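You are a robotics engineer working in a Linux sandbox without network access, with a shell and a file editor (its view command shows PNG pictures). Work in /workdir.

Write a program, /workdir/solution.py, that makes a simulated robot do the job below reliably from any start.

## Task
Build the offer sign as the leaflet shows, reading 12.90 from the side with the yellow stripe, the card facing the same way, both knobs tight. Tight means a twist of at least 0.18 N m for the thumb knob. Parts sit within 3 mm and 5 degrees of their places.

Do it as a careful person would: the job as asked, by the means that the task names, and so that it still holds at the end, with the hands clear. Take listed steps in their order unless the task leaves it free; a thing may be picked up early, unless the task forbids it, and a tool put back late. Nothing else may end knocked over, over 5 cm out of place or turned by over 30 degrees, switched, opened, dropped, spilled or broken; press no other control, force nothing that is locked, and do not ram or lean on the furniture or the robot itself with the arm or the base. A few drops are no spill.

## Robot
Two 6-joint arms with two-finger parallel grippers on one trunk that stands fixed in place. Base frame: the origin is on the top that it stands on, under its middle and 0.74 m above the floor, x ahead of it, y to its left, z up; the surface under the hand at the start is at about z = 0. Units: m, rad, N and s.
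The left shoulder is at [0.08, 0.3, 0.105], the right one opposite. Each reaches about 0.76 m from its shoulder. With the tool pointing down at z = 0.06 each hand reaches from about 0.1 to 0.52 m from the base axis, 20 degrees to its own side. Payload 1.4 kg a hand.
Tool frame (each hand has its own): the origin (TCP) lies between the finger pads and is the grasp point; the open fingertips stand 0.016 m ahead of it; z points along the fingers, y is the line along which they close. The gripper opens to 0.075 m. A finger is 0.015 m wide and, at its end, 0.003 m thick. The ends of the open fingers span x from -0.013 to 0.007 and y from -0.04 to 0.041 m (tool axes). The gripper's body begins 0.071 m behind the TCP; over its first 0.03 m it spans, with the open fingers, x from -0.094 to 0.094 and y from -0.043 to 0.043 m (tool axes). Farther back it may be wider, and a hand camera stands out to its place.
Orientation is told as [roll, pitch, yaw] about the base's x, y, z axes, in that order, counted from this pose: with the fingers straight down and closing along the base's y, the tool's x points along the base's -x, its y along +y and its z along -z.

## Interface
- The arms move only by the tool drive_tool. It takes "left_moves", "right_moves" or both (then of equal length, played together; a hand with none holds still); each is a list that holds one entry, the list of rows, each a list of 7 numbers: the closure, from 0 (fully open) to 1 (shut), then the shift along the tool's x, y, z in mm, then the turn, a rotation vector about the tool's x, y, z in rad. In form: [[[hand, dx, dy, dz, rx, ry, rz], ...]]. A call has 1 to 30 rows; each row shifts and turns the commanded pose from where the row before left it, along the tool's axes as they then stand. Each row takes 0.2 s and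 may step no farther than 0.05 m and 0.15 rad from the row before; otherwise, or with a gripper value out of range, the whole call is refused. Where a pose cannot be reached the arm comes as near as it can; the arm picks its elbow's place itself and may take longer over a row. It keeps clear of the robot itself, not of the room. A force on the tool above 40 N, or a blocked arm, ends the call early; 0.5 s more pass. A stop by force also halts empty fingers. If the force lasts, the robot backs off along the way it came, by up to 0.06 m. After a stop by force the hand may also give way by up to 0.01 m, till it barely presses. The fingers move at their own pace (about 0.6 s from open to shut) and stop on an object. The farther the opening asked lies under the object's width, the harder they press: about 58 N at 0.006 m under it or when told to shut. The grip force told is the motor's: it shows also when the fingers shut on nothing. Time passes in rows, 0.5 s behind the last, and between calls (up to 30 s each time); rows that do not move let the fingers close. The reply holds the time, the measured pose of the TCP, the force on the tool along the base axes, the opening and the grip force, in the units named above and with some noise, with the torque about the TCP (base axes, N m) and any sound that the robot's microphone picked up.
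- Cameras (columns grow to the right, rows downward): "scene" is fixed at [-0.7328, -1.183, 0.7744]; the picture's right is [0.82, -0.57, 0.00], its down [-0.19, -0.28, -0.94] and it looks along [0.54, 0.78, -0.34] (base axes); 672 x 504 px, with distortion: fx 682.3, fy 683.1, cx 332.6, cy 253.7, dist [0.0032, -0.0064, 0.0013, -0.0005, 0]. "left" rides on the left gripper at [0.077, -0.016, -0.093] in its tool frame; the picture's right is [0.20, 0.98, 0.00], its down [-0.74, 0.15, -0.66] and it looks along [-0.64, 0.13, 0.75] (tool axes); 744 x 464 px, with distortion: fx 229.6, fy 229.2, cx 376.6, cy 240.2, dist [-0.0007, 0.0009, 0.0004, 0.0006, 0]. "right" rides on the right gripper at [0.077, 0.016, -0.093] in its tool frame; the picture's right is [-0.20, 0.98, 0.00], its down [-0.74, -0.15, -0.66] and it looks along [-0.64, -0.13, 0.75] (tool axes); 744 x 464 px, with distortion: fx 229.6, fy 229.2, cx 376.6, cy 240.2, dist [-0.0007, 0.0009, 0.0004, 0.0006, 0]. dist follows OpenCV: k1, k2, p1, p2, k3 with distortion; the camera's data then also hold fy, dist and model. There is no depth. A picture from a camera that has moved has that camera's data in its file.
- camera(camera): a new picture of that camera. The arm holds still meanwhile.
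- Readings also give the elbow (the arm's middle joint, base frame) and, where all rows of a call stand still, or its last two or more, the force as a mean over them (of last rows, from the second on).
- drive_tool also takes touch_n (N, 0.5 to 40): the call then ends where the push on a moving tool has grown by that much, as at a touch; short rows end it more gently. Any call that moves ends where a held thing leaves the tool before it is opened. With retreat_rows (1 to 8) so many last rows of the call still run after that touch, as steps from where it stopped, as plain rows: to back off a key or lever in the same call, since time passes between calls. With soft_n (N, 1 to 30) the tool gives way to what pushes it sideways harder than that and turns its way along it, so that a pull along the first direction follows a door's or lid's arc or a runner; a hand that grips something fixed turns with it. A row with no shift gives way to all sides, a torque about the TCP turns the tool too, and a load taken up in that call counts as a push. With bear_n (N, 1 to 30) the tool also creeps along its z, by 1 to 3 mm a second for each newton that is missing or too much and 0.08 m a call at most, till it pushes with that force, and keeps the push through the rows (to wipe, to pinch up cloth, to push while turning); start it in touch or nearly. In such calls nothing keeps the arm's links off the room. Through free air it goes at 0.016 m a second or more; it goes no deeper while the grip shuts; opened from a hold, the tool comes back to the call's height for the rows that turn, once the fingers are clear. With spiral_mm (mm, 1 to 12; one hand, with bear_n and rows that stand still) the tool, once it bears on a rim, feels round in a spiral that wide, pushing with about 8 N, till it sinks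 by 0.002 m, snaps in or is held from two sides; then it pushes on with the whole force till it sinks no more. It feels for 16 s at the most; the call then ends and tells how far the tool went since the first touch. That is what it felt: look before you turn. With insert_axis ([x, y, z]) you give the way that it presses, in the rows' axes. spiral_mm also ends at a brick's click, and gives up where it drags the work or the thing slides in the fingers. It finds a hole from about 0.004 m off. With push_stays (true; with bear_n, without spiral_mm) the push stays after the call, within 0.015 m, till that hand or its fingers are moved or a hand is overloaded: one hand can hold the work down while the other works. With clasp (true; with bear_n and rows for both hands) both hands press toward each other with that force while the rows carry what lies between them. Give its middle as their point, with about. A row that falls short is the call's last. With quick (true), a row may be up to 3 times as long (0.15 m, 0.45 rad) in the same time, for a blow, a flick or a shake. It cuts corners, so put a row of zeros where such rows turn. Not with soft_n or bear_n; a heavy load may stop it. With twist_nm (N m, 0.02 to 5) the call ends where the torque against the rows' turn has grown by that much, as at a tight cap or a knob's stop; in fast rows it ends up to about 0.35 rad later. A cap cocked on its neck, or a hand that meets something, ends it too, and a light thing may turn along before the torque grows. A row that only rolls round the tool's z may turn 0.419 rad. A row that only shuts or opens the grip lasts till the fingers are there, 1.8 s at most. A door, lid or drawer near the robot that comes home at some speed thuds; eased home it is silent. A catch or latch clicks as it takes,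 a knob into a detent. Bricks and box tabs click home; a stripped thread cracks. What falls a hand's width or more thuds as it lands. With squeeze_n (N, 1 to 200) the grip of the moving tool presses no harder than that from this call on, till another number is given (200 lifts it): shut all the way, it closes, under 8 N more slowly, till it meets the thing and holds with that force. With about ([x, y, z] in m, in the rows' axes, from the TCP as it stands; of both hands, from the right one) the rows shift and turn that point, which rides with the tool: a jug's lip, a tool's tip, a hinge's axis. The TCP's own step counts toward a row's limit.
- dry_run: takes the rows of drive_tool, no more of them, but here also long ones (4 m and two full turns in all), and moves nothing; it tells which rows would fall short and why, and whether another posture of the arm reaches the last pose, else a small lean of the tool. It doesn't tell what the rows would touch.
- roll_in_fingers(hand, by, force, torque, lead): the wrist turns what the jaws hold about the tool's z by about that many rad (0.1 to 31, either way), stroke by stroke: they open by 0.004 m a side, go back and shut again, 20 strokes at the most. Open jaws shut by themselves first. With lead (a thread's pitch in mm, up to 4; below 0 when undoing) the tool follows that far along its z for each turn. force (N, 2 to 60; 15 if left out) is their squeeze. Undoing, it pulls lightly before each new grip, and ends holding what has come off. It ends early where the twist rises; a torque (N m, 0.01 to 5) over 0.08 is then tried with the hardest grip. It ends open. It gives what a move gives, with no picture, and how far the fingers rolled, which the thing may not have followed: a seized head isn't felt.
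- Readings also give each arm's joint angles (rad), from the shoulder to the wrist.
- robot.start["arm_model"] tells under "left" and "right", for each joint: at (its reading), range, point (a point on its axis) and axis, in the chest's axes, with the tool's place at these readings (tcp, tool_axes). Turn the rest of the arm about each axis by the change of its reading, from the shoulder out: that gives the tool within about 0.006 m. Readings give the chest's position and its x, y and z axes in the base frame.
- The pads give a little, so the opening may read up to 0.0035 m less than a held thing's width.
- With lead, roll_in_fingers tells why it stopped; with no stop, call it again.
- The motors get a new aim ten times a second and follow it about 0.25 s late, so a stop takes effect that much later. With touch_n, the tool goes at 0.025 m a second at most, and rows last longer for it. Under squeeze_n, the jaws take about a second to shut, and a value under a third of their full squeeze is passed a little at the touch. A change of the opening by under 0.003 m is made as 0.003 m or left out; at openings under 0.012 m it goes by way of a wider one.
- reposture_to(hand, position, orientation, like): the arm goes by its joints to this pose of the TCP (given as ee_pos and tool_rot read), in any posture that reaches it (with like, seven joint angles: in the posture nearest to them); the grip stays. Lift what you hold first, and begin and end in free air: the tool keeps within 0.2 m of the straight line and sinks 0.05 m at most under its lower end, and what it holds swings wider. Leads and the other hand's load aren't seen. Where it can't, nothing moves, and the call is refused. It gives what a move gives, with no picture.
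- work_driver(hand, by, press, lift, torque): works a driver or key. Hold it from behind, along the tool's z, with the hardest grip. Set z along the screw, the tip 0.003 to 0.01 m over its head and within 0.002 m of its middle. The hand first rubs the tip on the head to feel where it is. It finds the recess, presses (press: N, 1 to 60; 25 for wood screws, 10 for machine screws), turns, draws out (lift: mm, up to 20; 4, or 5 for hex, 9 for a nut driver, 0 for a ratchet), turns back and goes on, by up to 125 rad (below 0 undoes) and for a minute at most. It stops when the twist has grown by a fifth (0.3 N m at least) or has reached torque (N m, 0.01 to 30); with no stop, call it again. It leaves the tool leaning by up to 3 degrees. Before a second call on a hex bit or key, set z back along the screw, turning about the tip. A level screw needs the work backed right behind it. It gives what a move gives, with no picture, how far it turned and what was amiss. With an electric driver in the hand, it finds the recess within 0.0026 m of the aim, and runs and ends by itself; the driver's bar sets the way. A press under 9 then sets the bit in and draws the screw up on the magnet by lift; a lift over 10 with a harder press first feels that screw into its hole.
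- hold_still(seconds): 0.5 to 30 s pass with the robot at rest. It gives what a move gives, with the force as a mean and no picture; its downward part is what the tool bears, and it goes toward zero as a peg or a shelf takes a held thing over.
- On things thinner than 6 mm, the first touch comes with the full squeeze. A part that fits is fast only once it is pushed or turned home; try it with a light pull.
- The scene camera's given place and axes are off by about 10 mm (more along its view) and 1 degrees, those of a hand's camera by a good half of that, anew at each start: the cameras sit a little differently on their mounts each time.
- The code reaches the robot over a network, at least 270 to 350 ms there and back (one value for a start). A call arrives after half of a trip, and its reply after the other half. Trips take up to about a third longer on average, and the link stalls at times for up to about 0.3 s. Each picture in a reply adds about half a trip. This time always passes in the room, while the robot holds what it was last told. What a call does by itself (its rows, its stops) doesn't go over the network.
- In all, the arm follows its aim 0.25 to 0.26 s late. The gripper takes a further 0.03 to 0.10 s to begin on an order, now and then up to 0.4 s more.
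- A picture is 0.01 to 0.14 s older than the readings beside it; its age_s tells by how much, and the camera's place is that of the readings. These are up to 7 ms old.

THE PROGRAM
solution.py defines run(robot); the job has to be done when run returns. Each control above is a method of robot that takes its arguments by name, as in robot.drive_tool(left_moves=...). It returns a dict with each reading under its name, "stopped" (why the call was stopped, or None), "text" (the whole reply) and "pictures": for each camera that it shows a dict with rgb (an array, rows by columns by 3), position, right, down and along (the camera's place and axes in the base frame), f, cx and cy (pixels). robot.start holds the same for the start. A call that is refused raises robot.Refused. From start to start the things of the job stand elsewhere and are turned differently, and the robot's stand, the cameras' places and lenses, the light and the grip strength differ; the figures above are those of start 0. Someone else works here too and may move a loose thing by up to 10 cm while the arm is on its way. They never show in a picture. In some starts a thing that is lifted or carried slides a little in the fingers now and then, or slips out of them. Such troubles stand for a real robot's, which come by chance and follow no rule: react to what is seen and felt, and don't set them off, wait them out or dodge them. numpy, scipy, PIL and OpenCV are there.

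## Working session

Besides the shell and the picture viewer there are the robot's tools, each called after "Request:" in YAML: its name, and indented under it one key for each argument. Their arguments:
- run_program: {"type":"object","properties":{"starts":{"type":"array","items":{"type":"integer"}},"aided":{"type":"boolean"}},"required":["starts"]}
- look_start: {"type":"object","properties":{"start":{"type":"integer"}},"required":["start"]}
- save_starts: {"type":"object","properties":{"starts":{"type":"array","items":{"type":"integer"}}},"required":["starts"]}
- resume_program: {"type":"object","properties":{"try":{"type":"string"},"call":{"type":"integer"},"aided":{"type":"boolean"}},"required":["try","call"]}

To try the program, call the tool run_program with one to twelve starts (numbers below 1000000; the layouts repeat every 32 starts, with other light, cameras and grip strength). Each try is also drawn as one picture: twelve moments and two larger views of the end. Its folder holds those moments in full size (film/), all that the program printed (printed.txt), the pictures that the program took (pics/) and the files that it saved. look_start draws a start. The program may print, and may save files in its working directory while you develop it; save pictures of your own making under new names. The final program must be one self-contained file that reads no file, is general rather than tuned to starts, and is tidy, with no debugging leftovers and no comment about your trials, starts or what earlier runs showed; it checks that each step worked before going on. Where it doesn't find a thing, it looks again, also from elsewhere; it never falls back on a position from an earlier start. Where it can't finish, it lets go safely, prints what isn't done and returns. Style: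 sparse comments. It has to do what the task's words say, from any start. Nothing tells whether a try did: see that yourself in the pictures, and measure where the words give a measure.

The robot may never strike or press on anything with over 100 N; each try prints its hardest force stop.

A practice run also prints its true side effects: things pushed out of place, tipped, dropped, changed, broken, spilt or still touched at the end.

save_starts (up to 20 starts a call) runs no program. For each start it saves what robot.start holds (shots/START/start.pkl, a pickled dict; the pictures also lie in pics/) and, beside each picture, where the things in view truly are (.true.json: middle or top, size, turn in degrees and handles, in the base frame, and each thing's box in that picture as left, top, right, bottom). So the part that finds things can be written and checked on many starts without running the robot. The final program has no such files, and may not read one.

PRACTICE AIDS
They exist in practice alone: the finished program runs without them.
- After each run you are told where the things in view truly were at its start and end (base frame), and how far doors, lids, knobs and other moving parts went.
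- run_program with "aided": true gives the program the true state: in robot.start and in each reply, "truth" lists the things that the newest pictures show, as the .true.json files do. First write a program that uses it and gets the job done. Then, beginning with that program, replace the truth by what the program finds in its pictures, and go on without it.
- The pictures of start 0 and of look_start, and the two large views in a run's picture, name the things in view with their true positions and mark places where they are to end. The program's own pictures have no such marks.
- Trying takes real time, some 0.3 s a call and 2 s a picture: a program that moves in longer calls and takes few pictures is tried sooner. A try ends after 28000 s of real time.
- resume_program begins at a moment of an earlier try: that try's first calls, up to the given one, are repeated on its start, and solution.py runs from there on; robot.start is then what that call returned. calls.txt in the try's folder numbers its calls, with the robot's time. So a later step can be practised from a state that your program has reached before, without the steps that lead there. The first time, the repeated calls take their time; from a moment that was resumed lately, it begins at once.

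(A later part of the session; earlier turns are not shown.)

View /workdir/start0/pics/000_scene.png

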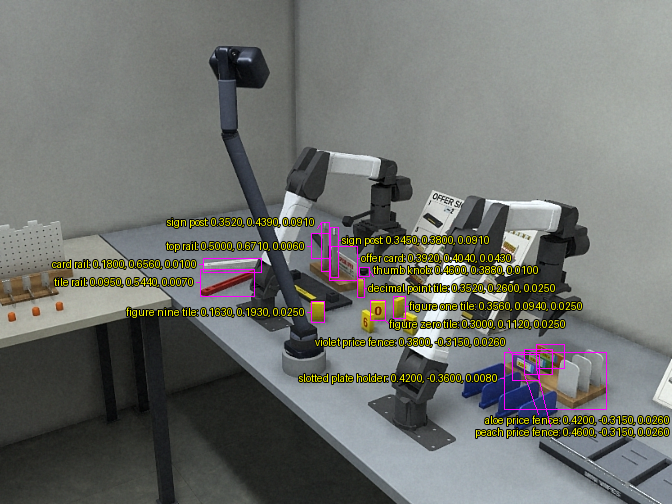

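```bash
cd /workdir && ls view runs; cat tools/truth.py tools/plan_view.py tools/mont.py tools/zoom.py; python -c "
import sys;sys.path.insert(0,'tools')
import truth
for t in truth.things(0): print(t)
"
```

```text
runs:
002_start1
004_start1
005_start1
006_start1
006_start33
007_start0
007_start30
007_start6
008_start1
008_start2
008_start3
008_start30
008_start4
008_start5
008_start6
008_start7
008_start8
008_start9

view:
a.png
b.png
import json,glob,pickle,numpy as np
def things(s):
    out={}
    for c in ['scene','left','right']:
        for t in json.load(open(f'/workdir/shots/{s}/pics/000_{c}.true.json'))['things']:
            out[(t['name'],tuple(t['centre']))]=t
    return list(out.values())
import sys;sys.path.insert(0,'/workdir/tools')
from truth import *
from mont import mont
import cv2
col={'tile rail':(0,0,220),'card rail':(255,255,255),'top rail':(40,40,40),'sign post':(200,200,0),'offer card':(0,200,0),'thumb knob':(0,0,0),'sign base':(60,60,60),'post holder':(40,110,170),'offer sign leaflet':(200,200,200)}
def draw(th,S=330):
    im=np.full((int(0.95*S),int(1.8*S),3),140,np.uint8)
    P=lambda x,y:(int((1.0-y)*S),int((0.82-x)*S))
    for y in (0.3,-0.3):
        cv2.circle(im,P(0.06,y),int(0.04*S),(255,0,0),2)
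        for r in (0.3,0.5): cv2.circle(im,P(0.06,y),int(r*S),(200,130,130),1)
    cv2.circle(im,P(0,0),int(0.045*S),(255,0,0),2)
    for t in sorted(th,key=lambda t:-t['size'][0]*t['size'][1]):
        a=np.radians(t['yaw']);u=np.array([np.cos(a),np.sin(a)]);v=np.array([-u[1],u[0]]);c=np.array(t['centre'][:2]);sx,sy=t['size'][:2]
        pts=np.array([P(*(c+i*u*sx/2+j*v*sy/2)) for i,j in((1,1),(1,-1),(-1,-1),(-1,1))])
        cc=col.get(t['name'],(0,230,255) if 'tile' in t['name'] else (255,0,255))
        cv2.fillPoly(im,[pts],cc)
        if t['name'].endswith('tile'):
            cv2.putText(im,{'one':'1','two':'2','nine':'9','zero':'0','three':'3','six':'6','point':'.'}[t['name'].split()[1]],(P(*c)[0]+5,P(*c)[1]),0,0.4,(0,0,160),1)
    return im
if __name__=='__main__':
    a,b=int(sys.argv[1]),int(sys.argv[2])
    mont([draw(things(s)) for s in range(a,b)],sys.argv[3],3,1.0,[str(s) for s in range(a,b)])
import sys,cv2,numpy as np
def mont(files,out,cols=2,scale=1.0,labels=None):
    ims=[cv2.imread(f) if isinstance(f,str) else f for f in files]
    ims=[cv2.resize(i,None,fx=scale,fy=scale,interpolation=cv2.INTER_AREA if scale<1 else cv2.INTER_CUBIC) for i in ims]
    h=max(i.shape[0] for i in ims);w=max(i.shape[1] for i in ims)
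    rows=(len(ims)+cols-1)//cols
    M=np.zeros((rows*h,cols*w,3),np.uint8)
    for k,i in enumerate(ims):
        M[k//cols*h:k//cols*h+i.shape[0],k%cols*w:k%cols*w+i.shape[1]]=i
        l=labels[k] if labels else (files[k][-28:] if isinstance(files[k],str) else str(k))
        cv2.putText(M,l,(k%cols*w+4,k//cols*h+14),0,0.45,(0,255,255),1)
    cv2.imwrite(out,M)
if __name__=='__main__':
    mont(sys.argv[4:],sys.argv[1],int(sys.argv[2]),float(sys.argv[3]))
import cv2,numpy as np
def zoom(rgb,x0,y0,x1,y1,k=4,gamma=1.0,grid=20):
    im=np.ascontiguousarray(rgb[y0:y1,x0:x1,::-1])
    im=(255*(im/255.)**gamma).astype(np.uint8)
    im=cv2.resize(im,None,fx=k,fy=k,interpolation=cv2.INTER_CUBIC)
    if grid:
        for x in range(-(-x0//grid)*grid,x1,grid):
            X=int((x-x0+0.5)*k);cv2.line(im,(X,0),(X,8),(0,255,0),1);cv2.putText(im,str(x),(X-10,20),0,0.35,(0,255,0),1)
            for y in range(-(-y0//grid)*grid,y1,grid): cv2.circle(im,(X,int((y-y0+0.5)*k)),1,(0,255,0),-1)
        for y in range(-(-y0//grid)*grid,y1,grid):
            Y=int((y-y0+0.5)*k);cv2.putText(im,str(y),(0,Y+4),0,0.35,(0,255,0),1)
    return im
{'name': 'tile rail', 'centre': [0.095, 0.544, 0.007], 'size': [0.236, 0.024, 0.014], 'yaw': 16.0, 'tilt': 0, 'foot_top_z': [0.0, 0.014]}
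{'name': 'card rail', 'centre': [0.18, 0.656, 0.01], 'size': [0.236, 0.024, 0.02], 'yaw': -18.0, 'tilt': 0, 'foot_top_z': [0.0, 0.02]}
{'name': 'top rail', 'centre': [0.5, 0.671, 0.006], 'size': [0.236, 0.024, 0.012], 'yaw': 72.0, 'tilt': 0, 'foot_top_z': [0.0, 0.012]}
{'name': 'sign post', 'centre': [0.352, 0.439, 0.091], 'size': [0.02, 0.02, 0.17], 'yaw': -97.0, 'tilt': 0, 'foot_top_z': [0.006, 0.176]}
{'name': 'sign post', 'centre': [0.345, 0.38, 0.091], 'size': [0.02, 0.02, 0.17], 'yaw': -97.0, 'tilt': 0, 'foot_top_z': [0.006, 0.176]}
{'name': 'offer card', 'centre': [0.392, 0.404, 0.043], 'size': [0.17, 0.004, 0.062], 'yaw': -97.0, 'tilt': 0, 'foot_top_z': [0.012, 0.074]}
{'name': 'figure one tile', 'centre': [0.356, 0.094, 0.025], 'size': [0.031, 0.014, 0.05], 'yaw': -168.0, 'tilt': 0, 'foot_top_z': [0.0, 0.05]}
{'name': 'figure two tile', 'centre': [0.43, -0.028, 0.025], 'size': [0.035, 0.014, 0.05], 'yaw': 53.0, 'tilt': 0, 'foot_top_z': [0.0, 0.05], 'box': [638, 122, 741, 173]}
{'name': 'decimal point tile', 'centre': [0.352, 0.26, 0.025], 'size': [0.017, 0.014, 0.05], 'yaw': 64.0, 'tilt': 0, 'foot_top_z': [0.0, 0.05]}
{'name': 'figure nine tile', 'centre': [0.163, 0.193, 0.025], 'size': [0.036, 0.014, 0.05], 'yaw': 140.0, 'tilt': 0, 'foot_top_z': [0.0, 0.05]}
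{'name': 'figure zero tile', 'centre': [0.3, 0.112, 0.025], 'size': [0.037, 0.014, 0.05], 'yaw': -31.0, 'tilt': 0, 'foot_top_z': [0.0, 0.05]}
{'name': 'thumb knob', 'centre': [0.46, 0.388, 0.01], 'size': [0.028, 0.028, 0.02], 'yaw': 172.0, 'tilt': 0, 'foot_top_z': [0.0, 0.02]}
{'name': 'violet price fence', 'centre': [0.38, -0.315, 0.026], 'size': [0.072, 0.004, 0.04], 'yaw': -90.0, 'tilt': 0, 'foot_top_z': [0.006, 0.046], 'box': [291, 136, 385, 169]}
{'name': 'aloe price fence', 'centre': [0.42, -0.315, 0.026], 'size': [0.072, 0.004, 0.04], 'yaw': -90.0, 'tilt': 0, 'foot_top_z': [0.006, 0.046], 'box': [310, 180, 392, 213]}
{'name': 'peach price fence', 'centre': [0.46, -0.315, 0.026], 'size': [0.072, 0.004, 0.04], 'yaw': -90.0, 'tilt': 0, 'foot_top_z': [0.006, 0.046], 'box': [324, 215, 397, 247]}
{'name': 'slotted plate holder', 'centre': [0.42, -0.36, 0.008], 'size': [0.189, 0.112, 0.016], 'yaw': -90.0, 'tilt': 0, 'foot_top_z': [0.0, 0.016], 'box': [180, 111, 408, 248]}
```

```bash
cd /workdir && python - <<'E'
import sys;sys.path.insert(0,'tools');sys.path.insert(0,'dev')
from plan_view import *
import pickle
ims=[]
for s in list(range(10))+[30]:
    L=pickle.load(open(f'data/s{s}.pkl','rb'));th={}
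    for x in L:
        for t in x[5]: th[(t['name'],tuple(t['centre']))]=t
    ims.append(draw(list(th.values())))
mont(ims,'view/a.png',3,1.0,[str(s) for s in list(range(10))+[30]])
E
```

```text
(no output)
```

View /workdir/view/a.png

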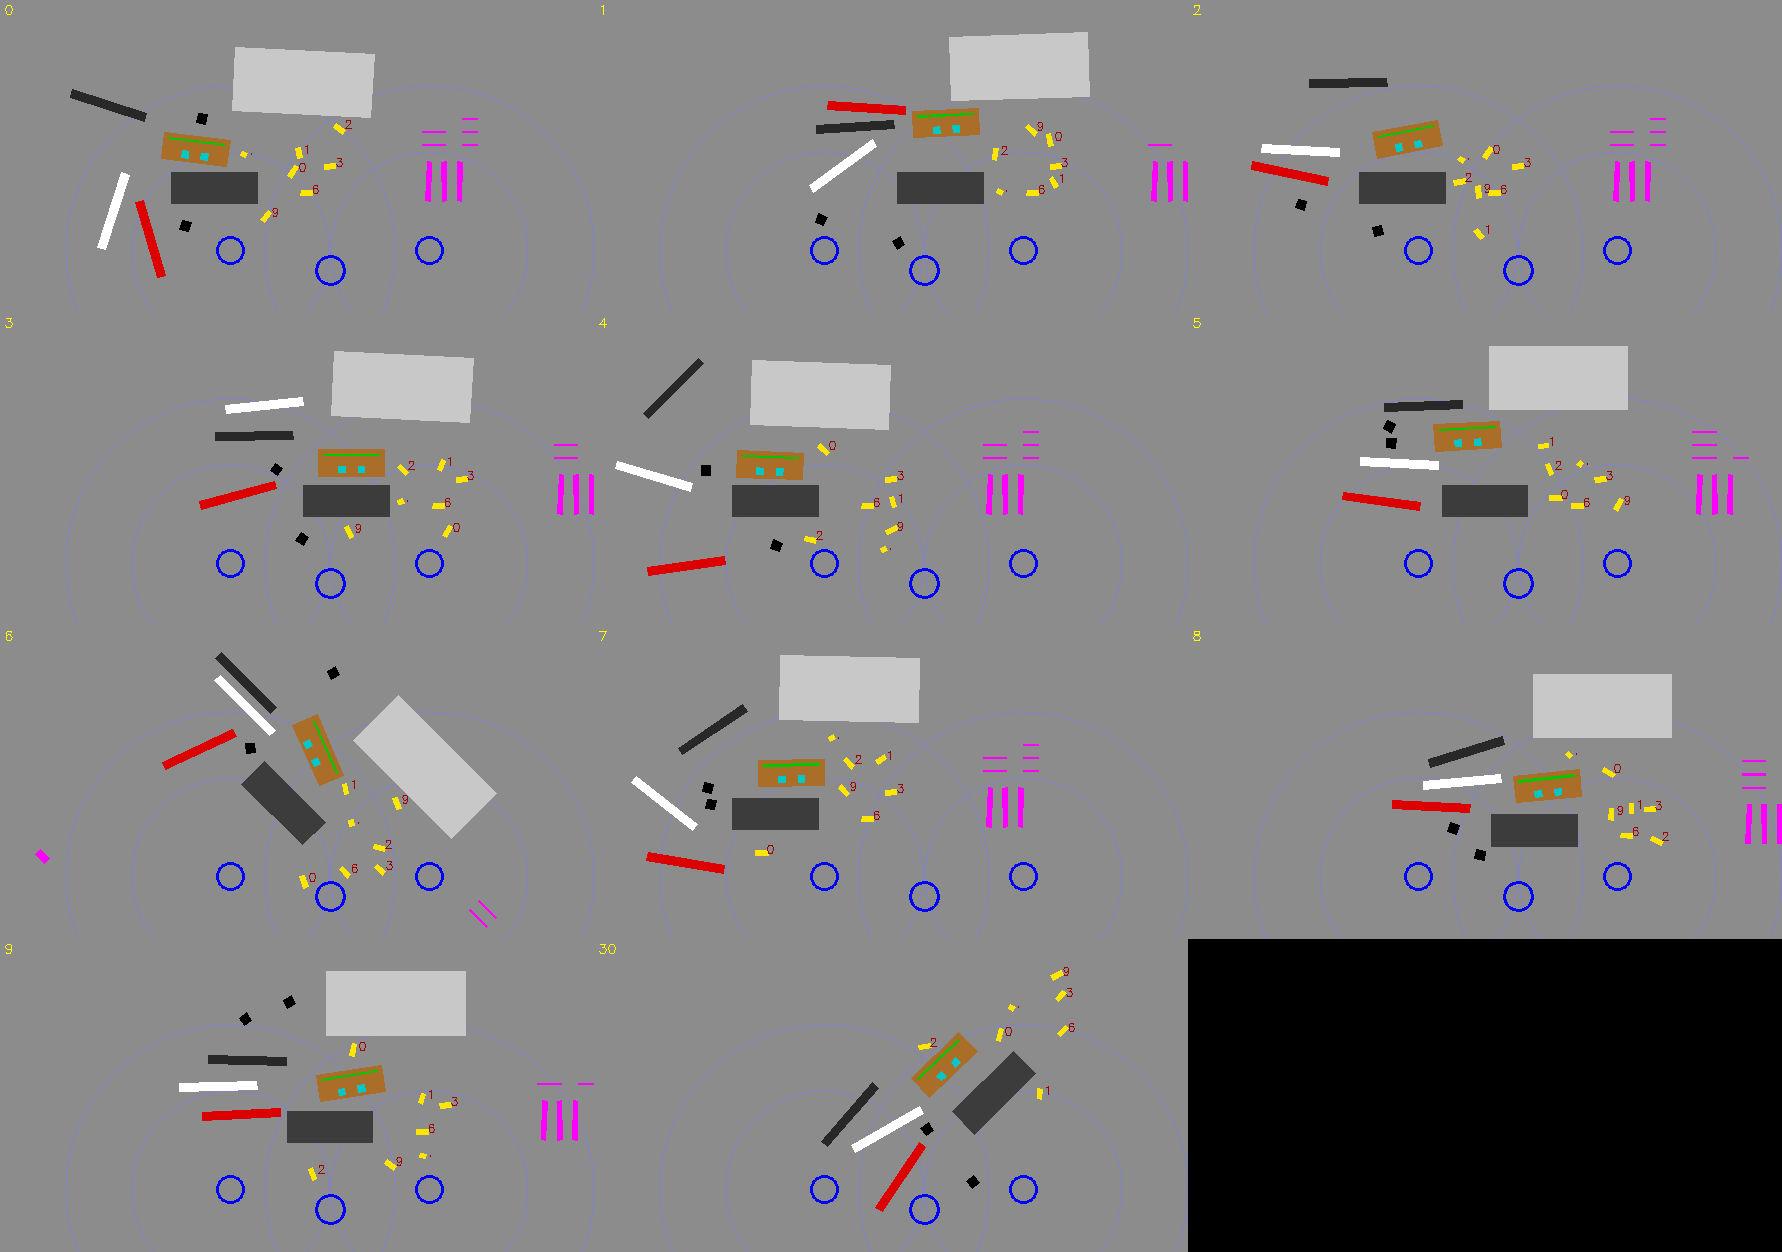

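```bash
cd /workdir && python - <<'E'
import sys;sys.path.insert(0,'tools')
from truth import *
import numpy as np
from collections import defaultdict
R=defaultdict(list)
for s in range(32):
    th=things(s);d={}
    for t in th: d.setdefault(t['name'],[]).append(t)
    if 'post holder' in d:
        h=d['post holder'][0];a=np.radians(h['yaw']);M=np.array([[np.cos(a),np.sin(a)],[-np.sin(a),np.cos(a)]])
        for n in('offer card','sign post'):
            for t in d.get(n,[]): R['h:'+n].append([*(M@(np.array(t['centre'][:2])-h['centre'][:2])*1000),(t['yaw']-h['yaw']+180)%360-180])
    if 'sign base' in d:
        h=d['sign base'][0];a=np.radians(h['yaw']);M=np.array([[np.cos(a),np.sin(a)],[-np.sin(a),np.cos(a)]])
        for n in d:
            for t in d[n]: R['b:'+('tile' if n.endswith('tile') else n)].append([*(M@(np.array(t['centre'][:2])-h['centre'][:2])*1000),(t['yaw']-h['yaw']+180)%360-180])
np.set_printoptions(precision=0,suppress=True)
for k,v in R.items():
    v=np.array(v)
    if k[0]=='h': v[:,0]=abs(v[:,0])
    print(k,len(v),v.min(0),v.max(0),np.round(v.mean(0),1).tolist())
E
```

```text
h:offer card 19 [ 0. 23.  0.] [ 1. 24.  0.] [0.2, 23.9, 0.0]
h:sign post 36 [ 29. -21.   0.] [ 31. -19.   0.] [30.0, -20.0, 0.0]
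b:tile rail 10 [-381. -156. -176.] [-185.  286.  162.] [-297.9, 24.1, 19.5]
b:card rail 10 [-419.  -88. -166.] [-214.  170.  174.] [-320.3, 73.5, 3.5]
b:top rail 10 [-368.  -29. -176.] [-140.  318.  122.] [-266.8, 233.4, -5.3]
b:sign post 20 [-98.  84. -21.] [147. 180.  27.] [3.8, 127.1, 1.2]
b:offer card 10 [-71. 128. -21.] [108. 211.  27.] [2.9, 170.3, 1.2]
b:tile 58 [ -49. -189. -179.] [450. 277. 154.] [236.2, 33.3, -16.4]
b:thumb knob 19 [-418. -149. -109.] [ -4. 386. 175.] [-189.0, 15.8, 50.5]
b:sign base 10 [0. 0. 0.] [0. 0. 0.] [0.0, 0.0, 0.0]
b:offer sign leaflet 4 [157. 330.  -2.] [279. 381.   9.] [235.2, 354.8, 2.5]
b:post holder 7 [-69. 104. -21.] [ 54. 188.  27.] [-14.4, 152.7, 0.7]
b:violet price fence 2 [665. 130.   0.] [665. 130.   0.] [665.0, 130.0, 0.0]
```

```bash
cd /workdir && python - <<'E'
import sys;sys.path.insert(0,'dev')
from off import *
B=Sight();pics,th=survey(1,B)
print([t for t in th if 'leaf' in t['name']])
ims=[]
for k in (3,4,6,12,13,16):
    p=pics[k];ims.append(draw(p,[]))
mont(ims,'view/a.png',2,1.0)
E
```

```text
[{'name': 'offer sign leaflet', 'centre': [0.618, -0.289, 0.133], 'size': [0.42, 0.193, 0.265], 'yaw': -88.0, 'tilt': 0, 'foot_top_z': [0.0, 0.265]}]
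```

View /workdir/view/a.png

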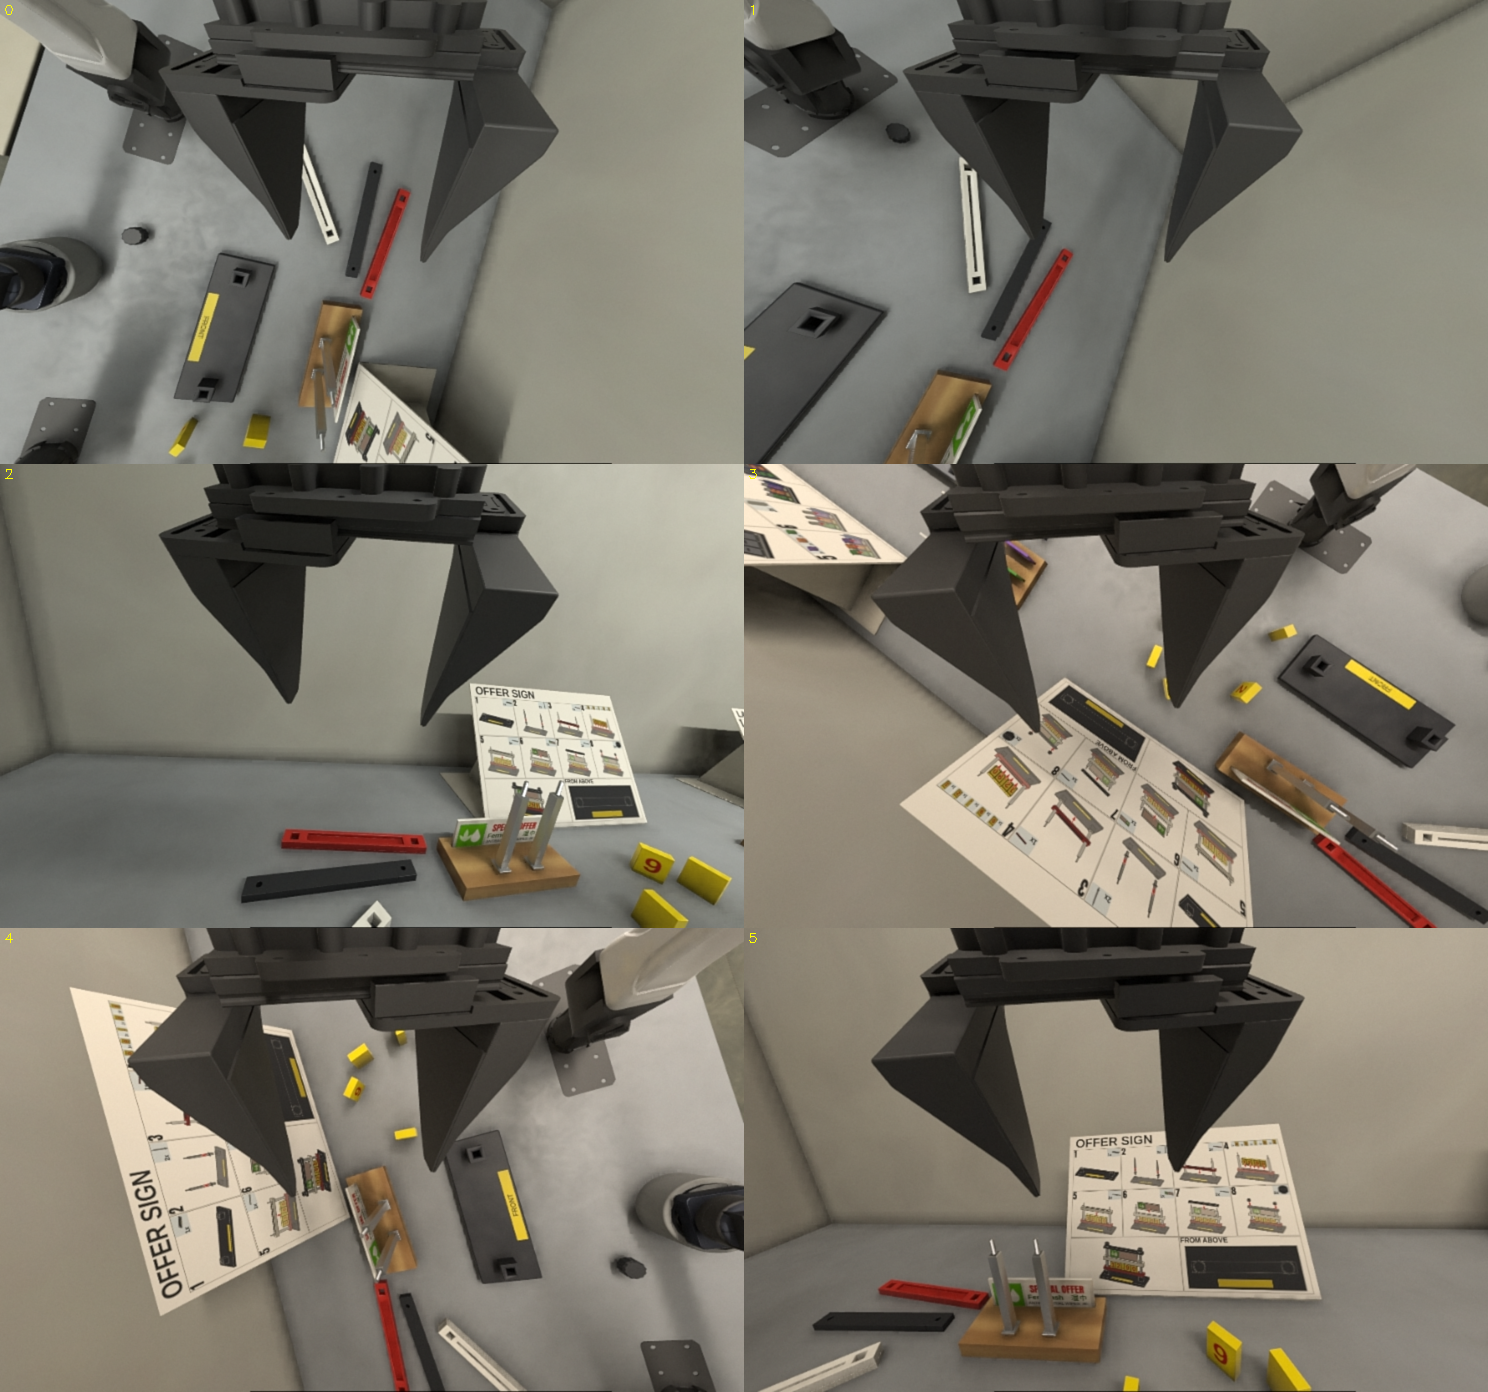

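```bash
cd /workdir && python - <<'E'
import re
p='src/d_picture.py';s=open(p).read()
s=s.replace('self.rgb = np.asarray(shot["rgb"], np.float32)','self.rgb = np.asarray(shot["rgb"])')
s=s.replace('''    @cached_property
    def balanced(self):''','''    def balanced(self):''')
s=s.replace("samples = self.lookup(self.rgb, u[near if near.sum() > 60 else free])","samples = self.lookup(self.rgb, u[near if near.sum() > 60 else free]).astype(float)")
s=s.replace("return (self.rgb + 3) / (table + 3).astype(np.float32)","return ((self.rgb + 3.0) / (table + 3)).astype(np.float32)")
s=s.replace("cv2.GaussianBlur(self.balanced, (0, 0), 0.6)","cv2.GaussianBlur(self.balanced(), (0, 0), 0.6)")
s=s.replace('''    def free_of_hand(self, gap):''','''    def sample(self, u):
        return cv2.remap(self.rgb.astype(np.float32), u.astype(np.float32), None, cv2.INTER_LINEAR)

    def free_of_hand(self, gap):''')
open(p,'w').write(s)
p='src/f_track.py';s=open(p).read()
s=s.replace('''        lines = 0
        for side in (-1, 0, 1):
            where = (u + side * normals @ [[0, -1], [1, 0]])[:, None] + offsets[:, None] * normals[:, None]
            lines += cv2.remap(self.picture.rgb, where.astype(np.float32), None, cv2.INTER_LINEAR) / 3
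''','''        beside = np.vstack([u + side * normals @ [[0, -1], [1, 0]] for side in (-1, 0, 1)])
        where = beside[:, None] + offsets[:, None] * np.tile(normals, (3, 1))[:, None]
        lines = self.picture.sample(where).reshape(3, len(u), -1, 3).mean(0)
''')
s=s.replace('''STANDS = [block((0.02, 0.1), (y - 0.04, y + 0.04), (0, 0.15)) for y in (0.3, -0.3)]
FIXTURES = STANDS + [block((0.02, 0.097), (y - 0.102, y + 0.102), (0, 0.002)) for y in (0.3, -0.3)] + [
    block((-0.052, 0.052), (-0.052, 0.052), (0, 0.1)), block((-0.25, 0.03), (-0.03, 0.03), (0.1, 0.8))]
''','''FIXTURES = [block((-0.052, 0.052), (-0.052, 0.052), (0, 0.1)), block((-0.25, 0.03), (-0.03, 0.03), (0.1, 0.8))]
for y in (0.3, -0.3):
    FIXTURES += [block((0.02, 0.1), (y - 0.04, y + 0.04), (0, 0.15)),
                 block((0.02, 0.097), (y - 0.102, y + 0.102), (0, 0.002))]
''')
open(p,'w').write(s)
p='src/g_sight.py';s=open(p).read()
i=s.index('    def hunt(');j=s.index('    def find_base(')
s=s[:i]+'''    def polish(self, shape, poses, pictures, views):
        """The pose near the given ones that the pictures' colours bear out best, and its score."""
        merit = [colour_match(picture, shape, poses, view)[1].mean()
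                 / norm(pos(picture.pose()) - pos(poses).mean(0)) for picture, view in zip(pictures, views)]
        chosen = np.argsort(merit)[::-1][:5]

        def score(poses):
            fits, shown = np.moveaxis([colour_match(pictures[k], shape, poses, views[k]) for k in chosen], 1, 0)
            return (fits * shown).sum(0) / (shown.sum(0) + 0.15)

        step = np.diag([0.005, 0.005, 0, 0, 0, min(0.008 / shape.size.max(), 0.2)])
        return climb(score, poses, step, (1.5, 1, 0.5, 0.3), keep=6)

    def hunt(self, shape, pictures, allowed, centre, radius, turns=UPRIGHT, tries=6):
        """Poses on the table at which the pictures show a shape, with their scores."""
        views, cell, seeds = [self.open_view(picture) for picture in pictures], 0.004, []
        for rest in shape.resting(turns):
            size = abs(axes(rest)) @ shape.size
            points, plan, covered = self.from_above(shape, pictures, views, 0.7 * size[2], centre, radius, cell)
            yaws = np.arange(0, np.pi, 0.09 if size.max() > 0.1 else 0.4)
            responses = np.array([footprint_response(plan, covered, size, yaw, cell) for yaw in yaws])
            best = responses.max(0) * allowed(points)
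            peaks = np.argwhere((best > 0.1) & (best == cv2.dilate(best, np.ones((9, 9), np.uint8))))
            seeds += [(best[i, j], frame(points[i, j] * [1, 1, 0], rot(2, yaws[responses[:, i, j].argmax()])) @ rest)
                      for i, j in peaks]
        spins = rot(2, np.arange(0, 2 * np.pi, np.pi if shape.size.max() > 0.1 else np.pi / 8))
        return [self.polish(shape, frame(pos(seed), spins @ axes(seed)), pictures, views)
                for _, seed in sorted(seeds, key=lambda seed: -seed[0])[:tries]]

    def nearest_views(self, T, pictures, count):
        """The pictures that show a place from nearest."""
        def merit(picture):
            return in_sight(picture, apply(T, 0.01 * np.eye(3)), FIXTURES).mean() / norm(pos(picture.pose()) - pos(T))
        return sorted(pictures, key=merit, reverse=True)[:count]

    def support(self, thing, T, pictures):
        """The share of a thing's edges that the pictures would show if it stood at T."""
        self.put(thing, T)
        shares = [self.track(picture, thing, need=np.inf) for picture in self.nearest_views(T, pictures, 4)]
        thing.T = None
        return np.mean([share for share in shares if share is not None] or 0)

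    def settle_on(self, thing, T, pictures, spread=ON_TABLE):
        self.put(thing, T, spread)
        for picture in self.nearest_views(T, pictures, 6):
            self.take_in(picture, [thing])

'''+s[j:]
s=s.replace('SLIDE = np.diag([0.005, 0.005, 0, 0, 0, 0.1])\n','')
s=s.replace('''        means.append(cv2.filter2D(plan, -1, kernel) / np.maximum(share, 0.05))
        outside_share = share
    return (means[0] - means[1]) * ramp(outside_share, 0.2, 0.6)''','''        means.append(cv2.filter2D(plan, -1, kernel) / np.maximum(share, 0.05))
    return (means[0] - means[1]) * ramp(share, 0.2, 0.6)''')
s=s.replace('norm(spots.mean(0)) > 0.8','spots[:, 0].mean() > 0.47')
open(p,'w').write(s)
E
cat > src/j_survey.py <<'E'
# ---------------------------------------------------------------- looking the table over

# Postures of the left arm, high and close to its shoulder, for use before anything is known.
PARK = np.array([1.0, -0.45, 1.4, 1.3, 0, 0])
FIRST_LOOKS = np.array([[0.35, -0.55, 1.5, 1.43, 0.2, -1.8], [-0.1, -0.5, 1.5, 1.43, 0.5, -1.85],
                        [-0.6, -0.3, 1.25, 1.44, -0.12, 1.6], [0, -0.4, 1.45, 1.43, -0.5, 1.6],
                        [0.45, -0.55, 1.5, 1.43, -0.5, 1.6], [1.2, -0.5, 1.63, 1.3, -0.59, 1.58]])
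BENCH = block((-0.62, 0.53), (-0.27, 0.47), (-1, 1))
IN_HOLDER = {CARD: [(0, 0.024, 0.031)], POST: [(-0.03, -0.02, 0.079), (0.03, -0.02, 0.079)]}


def mirrored(arm, q):
    return q * [arm.side, 1, 1, 1, arm.side, arm.side]


class Surveyor(Planner):
    """Moves the cameras about to find the parts and to calibrate the arms on them."""

    def __init__(self, robot):
        super().__init__()
        self.drive, self.pictures = Driver(robot, self.arms), []
        self.holder, self.leaflet = self.add("holder", HOLDER), self.add("leaflet", LEAFLET)
        self.card, self.posts = self.add("card", CARD), [self.add("post", POST) for _ in range(2)]
        self.rails = [self.add("tile rail", TILE_RAIL), self.add("card rail", CARD_RAIL), self.add("top rail", TOP_RAIL)]
        self.tiles = [self.add("tile", TILES["2"]) for _ in TILES]
        self.knobs = [self.add("knob", KNOB) for _ in range(2)]

    def go(self, arm, q):
        self.drive.travel(arm, self.route(arm, q))

    def park(self, arm):
        self.go(arm, mirrored(arm, PARK))

    def snap(self, arm):
        self.pictures = self.pictures[-35:] + [self.drive.picture(arm)]
        return self.pictures[-1]

    def look(self, arm, things=None):
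        return self.take_in(self.snap(arm), things)

    def on_bench(self, points):
        T, half = BENCH
        return (abs(apply(inv(self.base.T @ T), points.reshape(-1, 3))) < half).all(1).reshape(points.shape[:-1])

    def first_looks(self):
        for arm in self.arms:
            self.drive.rise(arm)
            self.park(arm)
        for arm in self.arms:
            for q in mirrored(arm, FIRST_LOOKS):
                self.go(arm, q)
                self.snap(arm)
            blurred = copy.copy(self.pictures[-1])
            blurred.rgb = np.median([picture.rgb for picture in self.pictures[-len(FIRST_LOOKS):]], 0)
            self.learn_lens(blurred)
            self.windows[arm] = self.pictures[-1]
            self.park(arm)

    def place_base(self):
        T, score, picture = max(((*self.find_base(picture), picture) for picture in self.pictures),
                                key=lambda hit: hit[1])
        if score < 0.6:
            raise Trouble("the base is not to be seen")
        self.put(self.base, frame(pos(T) * [1, 1, 0] + 0.018 * EZ, rot(2, yaw_of(T))), [0.03, 0.03, 0, 0, 0, 0.1])
        self.wander(picture.arm, picture.q)
        self.track(picture, self.base, start=T, need=0.4)

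    def calibrate(self, arm):
        """Look at the base from several sides."""
        points = apply(self.base.T, grid([-0.13, -0.06, 0, 0.06, 0.13], [-0.048, 0.048], [0]))
        used, found = [], 0

        def merit(shown, rays, q):
            middle = rays.mean(1)
            fresh = np.prod([ramp(norm(q - other), 0.3, 1.8) for other in used], 0)
            return shown.mean(1) ** 2 * ramp(norm(middle), 0.8, 0.25) * ramp(unit(middle)[:, 2], 0.2, 0.6) * fresh

        while found < 3 and len(used) < 6:
            used.append(self.viewpoints(arm, points, merit, [self.base], 1)[0][1])
            self.go(arm, used[-1])
            found += (self.look(arm, [self.base])[self.base] or 0) > 0.55
        self.park(arm)

    def cover(self, centre, radius, times):
        """Take pictures till every spot of the bench within radius has shown well, so many times."""
        steps = np.arange(-radius, radius, min(radius / 4, 0.055))
        points = np.c_[centre[:2] + grid(steps, steps), np.full(len(steps) ** 2, 0.015)]
        points = points[self.on_bench(points) & (norm(points[:, :2] - centre[:2]) < radius)
                        & (np.minimum(*(norm(points - arm.home) for arm in self.arms)) < 0.8)]
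        wanted = np.full(len(points), float(times))

        def quality(shown, rays):
            return shown * ramp(norm(rays), 0.7, 0.35) * ramp(unit(rays)[..., 2], 0.25, 0.55)

        def merit(shown, rays, q):
            fresh = np.prod([ramp(norm(q - other), 0.1, 0.8) for other in used], 0)
            return 3 * fresh * np.minimum(quality(shown, rays), wanted).mean(1)

        taken = []
        for arm in sorted(self.arms, key=lambda arm: norm(arm.home - centre)):
            used = []
            while len(used) < 9 and wanted.mean() > 0.03:
                worth, q = self.viewpoints(arm, points, merit, count=1)[0]
                if worth < 0.1:
                    break
                used.append(q)
                self.go(arm, q)
                self.look(arm)
                taken.append(self.pictures[-1])
                shown = in_sight(taken[-1], points, self.boxes())
                wanted = np.maximum(wanted - quality(shown, pos(taken[-1].pose()) - points), 0)
            self.park(arm)
        return taken

    def assign(self, things, shapes, pictures, centre, radius, turns=UPRIGHT):
        """Give the things that are not placed yet the best of the hits for these shapes."""
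        missing, hits = [thing for thing in things if thing.T is None], []
        for shape in shapes if missing else ():
            missing[0].shape = shape
            for T, score in self.hunt(shape, pictures, self.on_bench, centre, radius, turns, len(missing) + 4):
                if score > 0.45:
                    hits.append((score * self.support(missing[0], T, pictures), T, shape))
        placed = []
        for score, T, shape in sorted(hits, key=lambda hit: -hit[0]):
            print("hit", things[0].name, np.round(pos(T), 3), round(score, 2))
            if score > 0.45 and missing and all(norm(pos(T) - pos(other.T)) > 0.025 for other in placed):
                placed.append(missing.pop(0))
                placed[-1].shape = shape
                self.settle_on(placed[-1], T, pictures)

    def place_leaflet(self, pictures):
        spots = grid(np.arange(-0.3, 0.5, 0.03), np.arange(0.2, 0.4, 0.03), [-0.018])
        poses = self.base.T @ frame(spots) @ LEAFLET.resting(LEAFLET_LEAN)
        T, score = self.polish(LEAFLET, poses, pictures, [self.open_view(picture) for picture in pictures])
        print("leaflet", score)
        if score > 0.4:
            self.settle_on(self.leaflet, T, pictures, [0.01, 0.01, 0.002, 0.01, 0.01, 0.05])

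    def fill_holder(self, things, pictures):
        """Place the card and the posts in the holder; the card tells which way round that stands."""
        views = [self.open_view(picture) for picture in pictures]
        if self.card in things:
            ways = [self.holder.T @ frame(R=rot(2, turn)) for turn in (0, np.pi)]
            hits = [self.polish(CARD, way @ frame(IN_HOLDER[CARD][0], rot(2, np.array([0, np.pi]))), pictures, views)
                    for way in ways]
            best = int(hits[1][1] > hits[0][1])
            print("card", hits[0][1], hits[1][1])
            self.holder.T = ways[best]
            turn = 0 if hits[best][0][:3, 0] @ ways[best][:3, 0] > 0 else np.pi
            self.settle_on(self.card, ways[best] @ frame(IN_HOLDER[CARD][0], rot(2, turn)), pictures, STANDING)
        for post, place in zip(self.posts, IN_HOLDER[POST]):
            if post in things:
                self.settle_on(post, self.holder.T @ frame(place), pictures, STANDING)

    def survey(self):
        self.first_looks()
        self.place_base()
        for arm in self.arms:
            self.calibrate(arm)
        centre = pos(self.base.T @ BENCH[0])
        for _ in range(3):
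            self.cover(centre, 0.7, 2)
            pictures = self.pictures[2 * len(FIRST_LOOKS):]
            if self.leaflet.T is None:
                self.place_leaflet(pictures)
            self.assign([self.holder], [HOLDER], pictures, centre, 0.65)
            if self.holder.T is not None and self.card.T is None:
                self.fill_holder([self.card, *self.posts], pictures)
            for rail in self.rails:
                self.assign([rail], [rail.shape], pictures, centre, 0.65)
            self.assign(self.tiles, [TILES[mark] for mark in ".19"], pictures, centre, 0.65)
            self.assign(self.knobs, [KNOB], pictures, centre, 0.65)
            if len(self.known()) == len(self.things):
                break
        self.surveyed = True
E
sed -i 's/^import heapq/import copy\nimport heapq/' src/a_geom.py
sed -i 's/^ON_TABLE = .*/ON_TABLE = np.array([4, 4, 0.2, 2, 2, 80]) * 1e-3\nSTANDING = np.array([1.5, 1.5, 0.3, 10, 10, 20]) * 1e-3/' src/e_belief.py
cat > dev/common.py <<'E'
import pickle, time, io, os, sys, traceback
NAMES={'sign base':'base','post holder':'holder','sign post':'post','offer card':'card','thumb knob':'knob','offer sign leaflet':'leaflet'}
def tname(n): return NAMES.get(n,'tile' if n.endswith('tile') else n)
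class Rec:
    """counts calls, keeps the truth"""
    def __init__(self, robot):
        self._r=robot; self.start=robot.start; self.Refused=robot.Refused; self.n=0; self.log=[]; self.truth={}; self.last=robot.start
        self._t(robot.start)
    def _t(self,r):
        for t in r.get('truth') or []:
            for k in [k for k,o in self.truth.items() if k[0]==t['name'] and (t['name'] not in('sign post','thumb knob') or np.linalg.norm(np.subtract(o['centre'],t['centre']))<0.02)]: del self.truth[k]
            self.truth[(t['name'],tuple(t['centre']))]=t
        if r.get('truth') is not None: self.now=r['truth']
    def __getattr__(self,n):
        f=getattr(self._r,n)
        def g(**kw):
            try: r=f(**kw)
            except self.Refused as e:
                print('REFUSED',n,e);raise
            self.n+=1;self._t(r)
            if n!='camera': self.last=r
            if r.get('stopped'): print('STOP',self.n,r['stopped'])
            odd=[l for l in r.get('text','').split('\n') if any(w in l for w in('reach','sound','hear','short','clear of'))]
            if odd: print('ODD',self.n,odd)
            return r
        return g
def shapes():
    out={k:v for k,v in globals().items() if isinstance(v,Shape)};out.update({'T'+k:v for k,v in TILES.items()});return out
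class Pk(pickle.Pickler):
    def persistent_id(self,o):
        if isinstance(o,Shape): return ('shape',[k for k,v in shapes().items() if v is o][0])
        if isinstance(o,Rec): return ('robot',0)
        if isinstance(o,type) and globals().get(o.__name__) is o and o.__module__==Shape.__module__: return ('cls',o.__name__)
        return None
class Upk(pickle.Unpickler):
    robot=None
    def persistent_load(self,p): return shapes()[p[1]] if p[0]=='shape' else globals()[p[1]] if p[0]=='cls' else self.robot
def dump(job,name,keep=None):
    j=copy.copy(job);j.pools={}
    def slim(p):
        p=copy.copy(p)
        for k in('colours','free','window'): p.__dict__.pop(k,None)
        return p
    j.pictures=[slim(p) for p in (job.pictures if keep is None else job.pictures[-keep:])];j.windows={a:slim(p) for a,p in job.windows.items()}
    j.truth=list(job.drive.robot.truth.values());j.call=job.drive.robot.n
    with open(name,'wb') as f: Pk(f).dump(j)
def restore(name,robot=None):
    u=Upk(open(name,'rb'));u.robot=robot;j=u.load();j.pools={a:posture_pool(a,25000) for a in j.arms}
    if robot is not None: robot.n=j.call;j.drive.take(robot.start)
    return j
def tpose(t): return frame(t['centre'],rot(2,np.radians(t['yaw'])))
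def compare(job,truth):
    tb=[t for t in truth if t['name']=='sign base'][0];G=tpose(tb)@inv(job.base.T);out=[]
    for t in truth:
        c=[x for x in job.things if x.name.split(' of')[0]==tname(t['name']) or (tname(t['name'])=='tile' and x.name.startswith('tile ') and x.name!='tile rail')]
        if not c: continue
        c=[x for x in c if x.T is not None]
        if not c: out.append((t['name'],None));continue
        x=min(c,key=lambda x:norm(pos(G@x.pose())-t['centre']));P=G@x.pose()
        out.append((t['name'],(pos(P)-t['centre'])/MM,np.degrees(wrap(yaw_of(P)-np.radians(t['yaw']))),x))
    return out
E
cat > dev/r_survey.py <<'E'
def run(robot):
    robot=Rec(robot);t0=time.process_time();job=Surveyor(robot)
    P=print
    log=open('log.txt','w');globals()['print']=lambda *a:P(*a,file=log)
    try: job.survey()
    except Exception: P(traceback.format_exc()[-600:])
    dump(job,'survey.pkl')
    P('cpu',round(time.process_time()-t0),'calls',robot.n,'pics',len(job.pictures),os.getcwd(),os.path.exists('/workdir/src'))
    bad=[(n,r[0] is not None and np.round(r[0]).tolist()) for n,*r in compare(job,list(robot.truth.values())) if r[0] is None or norm(r[0])>(4 if 'leaf' not in n else 45)]
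    P('BAD',bad);log.close()
E
python tools/build.py dev/common.py dev/r_survey.py; python -c "import solution"
```

```text
(no output)
```

Request:
run_program:
  starts: [1]
  aided: true

```text
start 1: the program ran to its end; ended at 236 s after 77 calls; force stops 0; side effects: none; picture: runs/009_start1/film.png
truly, at the start (base frame, m): tile rail middle [0.493, 0.174, 0.007], turned 86.0 degrees; card rail middle [0.317, 0.245, 0.01], turned -54.0 degrees; top rail middle [0.435, 0.208, 0.006], turned -86.0 degrees; sign post middle [0.425, -0.038, 0.091], turned -87.0 degrees; sign post middle [0.429, -0.098, 0.091], turned -87.0 degrees; offer card middle [0.471, -0.066, 0.043], turned -87.0 degrees; figure one tile middle [0.267, -0.393, 0.025], turned -148.0 degrees; figure two tile middle [0.353, -0.216, 0.025], turned -6.0 degrees; decimal point tile middle [0.239, -0.23, 0.025], turned -120.0 degrees; figure nine tile middle [0.425, -0.326, 0.025], turned -134.0 degrees; figure zero tile middle [0.395, -0.381, 0.025], turned 13.0 degrees; thumb knob middle [0.154, 0.312, 0.01], turned -22.0 degrees; thumb knob middle [0.083, 0.077, 0.01], turned 121.0 degrees; figure three tile middle [0.315, -0.4, 0.025], turned -86.0 degrees; figure six tile middle [0.235, -0.33, 0.025], turned -92.0 degrees; offer sign leaflet middle [0.618, -0.289, 0.133], turned -88.0 degrees
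truly, at the end (base frame, m): tile rail middle [0.493, 0.174, 0.007], turned 86.0 degrees; card rail middle [0.317, 0.245, 0.01], turned -54.0 degrees; top rail middle [0.435, 0.208, 0.006], turned -86.0 degrees; sign post middle [0.425, -0.038, 0.091], turned -87.0 degrees; sign post middle [0.429, -0.098, 0.091], turned -87.0 degrees; offer card middle [0.471, -0.066, 0.043], turned -87.0 degrees; figure one tile middle [0.267, -0.393, 0.025], turned -148.0 degrees; figure two tile middle [0.353, -0.216, 0.025], turned -6.0 degrees; decimal point tile middle [0.239, -0.23, 0.025], turned -120.0 degrees; figure nine tile middle [0.425, -0.326, 0.025], turned -134.0 degrees; figure zero tile middle [0.395, -0.381, 0.025], turned 13.0 degrees; thumb knob middle [0.154, 0.312, 0.01], turned -22.0 degrees; thumb knob middle [0.083, 0.077, 0.01], turned 121.0 degrees; figure three tile middle [0.315, -0.4, 0.025], turned -86.0 degrees; figure six tile middle [0.235, -0.33, 0.025], turned -92.0 degrees; lane divider middle [0.27, -0.699, 0.026], turned -92.0 degrees
cpu 42 calls 77 pics 30 /workdir/runs/009_start1 True
BAD []
```

```bash
cd /workdir && ls runs/009_start1 runs/009_start1/pics | head -30; cat runs/009_start1/log.txt; cat > dev/off.py <<'E'
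import sys;sys.path.insert(0,'/workdir/tools');sys.path.insert(0,'/workdir/dev')
import build;build.load(['/workdir/dev/common.py'])
from sol import *
import sol,pickle,time,glob
from mont import mont
def draw(p,items,k=1,boxes=[],flip=True):
    im=cv2.resize(np.ascontiguousarray(p.rgb[...,::-1].astype(np.uint8)),None,fx=k,fy=k,interpolation=cv2.INTER_CUBIC)
    for shape,T in items:
        o=Outline(p,shape,T,boxes)
        if not len(o.points): continue
        u,n,J=o.project(T);d,w=o.nearest_edges(u,n,2)
        for ui,di,wi in zip(u,d,w):
            x,y=np.round((ui+.5)*k-.5).astype(int);c=(255,0,0) if wi==0 else (0,255,0) if abs(di)<.8 else (255,0,255)
            if k>1: cv2.circle(im,(int(x),int(y)),1,c,-1)
            else: im[y:y+2,x:x+2]=c
    return im[::-1,::-1].copy() if flip else im
def cmap(p):
    pal=np.array([(255,0,0),(255,255,255),(0,0,255),(0,255,255),(0,255,0),(0,100,200),(0,0,0)],np.float32)
    return (np.clip(np.moveaxis(p.colours,0,-1).astype(np.float32).clip(0,1)@pal,0,255)*(.3+.7*p.free[...,None])).astype(np.uint8)[::-1,::-1].copy()
def crop(p,point,size=60,k=5,items=[],gamma=1):
    u=p.pixels(apply(inv(p.pose()),point));im=draw(p,items,k,flip=False)
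    im=cv2.getRectSubPix(im,(size*k,size*k),tuple(((u+.5)*k).tolist()))[::-1,::-1].copy()
    return (255*(im/255.)**gamma).astype(np.uint8)
def latest(s,name='survey.pkl'): return sorted(glob.glob(f'/workdir/runs/*_start{s}/{name}'))[-1]
E
python - <<'E'
import sys;sys.path.insert(0,'dev')
from off import *
j=restore(latest(1))
for n,*r in compare(j,j.truth): print(n,r[0].round(1),round(r[1],1),(np.sqrt(np.diag(j.cov)[r[2].slots])*1000).round(1))
mont([draw(p,[(t.shape,t.T) for t in j.known()]) for p in j.pictures[12:30]],'view/a.png',4,0.6)
E
```

```text
runs/009_start1:
calls.txt
film
film.png
log.txt
pics
printed.txt
solution.py
survey.pkl

runs/009_start1/pics:
000_left.json
000_left.png
000_right.json
000_right.png
000_scene.json
000_scene.png
010_left.json
010_left.png
013_left.json
013_left.png
016_left.json
016_left.png
018_left.json
018_left.png
021_left.json
021_left.png
023_left.json
023_left.png
028_right.json
leaflet 0.41275050018660897
hit holder [ 0.43  -0.074  0.012] 0.61
hit holder [ 0.496 -0.132  0.012] 0.26
card 0.4394359058457533 0.5783812805430254
hit tile rail [0.481 0.171 0.007] 0.84
hit tile rail [0.48  0.132 0.007] 0.66
hit tile rail [0.475 0.08  0.007] 0.57
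hit card rail [0.305 0.24  0.01 ] 0.65
hit card rail [ 0.562 -0.106  0.01 ] 0.29
hit top rail [0.425 0.206 0.006] 0.79
hit top rail [0.311 0.251 0.006] 0.67
hit top rail [0.06  0.352 0.006] 0.04
hit top rail [0.05  0.32  0.006] 0.0
hit tile [ 0.218 -0.338  0.025] 0.9
hit tile [ 0.341 -0.223  0.025] 0.88
hit tile [ 0.382 -0.39   0.025] 0.87
hit tile [ 0.3   -0.41   0.025] 0.86
hit tile [ 0.41  -0.334  0.025] 0.83
hit tile [ 0.339 -0.222  0.025] 0.79
hit tile [ 0.3   -0.407  0.025] 0.75
hit tile [ 0.382 -0.39   0.025] 0.75
hit tile [ 0.25  -0.402  0.025] 0.71
hit tile [ 0.22  -0.335  0.025] 0.71
hit tile [ 0.333 -0.222  0.025] 0.62
hit tile [ 0.331 -0.221  0.025] 0.61
hit tile [ 0.41  -0.333  0.025] 0.59
hit tile [ 0.224 -0.237  0.025] 0.52
hit tile [ 0.251 -0.401  0.025] 0.51
hit tile [ 0.301 -0.406  0.025] 0.5
hit tile [ 0.388 -0.389  0.025] 0.45
hit tile [ 0.22  -0.331  0.025] 0.45
hit tile [ 0.374 -0.391  0.025] 0.44
hit tile [ 0.416 -0.327  0.025] 0.37
hit tile [ 0.229 -0.239  0.025] 0.27
hit tile [ 0.251 -0.401  0.025] 0.26
hit tile [ 0.217 -0.232  0.025] 0.24
hit knob [0.071 0.074 0.01 ] 0.65
hit knob [0.14  0.309 0.01 ] 0.63
hit knob [ 0.224 -0.33   0.01 ] 0.29
hit knob [ 0.304 -0.4    0.01 ] 0.26
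hit knob [0.034 0.215 0.01 ] 0.22
hit knob [0.279 0.286 0.01 ] 0.0
offer sign leaflet [-23.3  -0.2   3. ] 0.3 [1.1 1.2 0.7 2.6 4.1 4.3]
post holder [ 1.2 -0.6 -0. ] -0.1 [0.9 0.9 0.2 1.7 1.9 4. ]
sign base [0. 0. 0.] 0.0 [0.8 0.9 0.  0.  0.  3.4]
tile rail [ 0.5  1.8 -0. ] 0.1 [1.2 0.9 0.2 1.7 1.9 3.7]
card rail [-0.3 -0.7  0.1] -180.0 [1.3 0.8 0.2 1.7 1.8 3.6]
top rail [0.7 0.8 0. ] 0.3 [1.3 0.8 0.2 1.8 2.  3.8]
sign post [ 2.8 -0.6 -0.1] -0.3 [0.8 0.8 0.3 2.5 2.9 9.6]
sign post [ 1.9 -0.5  0.2] -0.2 [ 0.9  0.8  0.3  2.3  3.  13.9]
offer card [ 0.9  0.3 -0. ] -0.7 [0.9 0.8 0.3 4.1 8.1 4.7]
figure one tile [ 0.4 -2.  -0. ] -179.1 [1.3 0.9 0.2 1.9 1.9 9.1]
figure two tile [ 0.8 -0.9 -0. ] -0.3 [1.  0.8 0.2 1.8 1.9 6.3]
decimal point tile [-0.5 -2.5  0. ] 93.7 [ 1.2  1.2  0.2  1.9  1.9 18.2]
figure nine tile [ 1.1 -1.6 -0. ] 180.0 [ 1.2  0.9  0.2  1.9  1.9 11.2]
figure zero tile [ 1.  -1.6  0. ] -179.1 [1.3 0.9 0.2 1.9 1.9 7.3]
thumb knob [-0.   2.1 -0.1] 142.7 [ 1.6  1.2  0.2  2.   2.  75.5]
thumb knob [-1.2  1.6 -0.1] 111.2 [ 1.   1.3  0.2  2.   2.  73.8]
figure three tile [ 0.9 -2.6 -0. ] -0.6 [1.3 0.9 0.2 1.9 1.9 7.7]
figure six tile [ 0.3 -1.7 -0.1] -0.3 [1.1 1.  0.2 1.9 1.8 6.7]
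```

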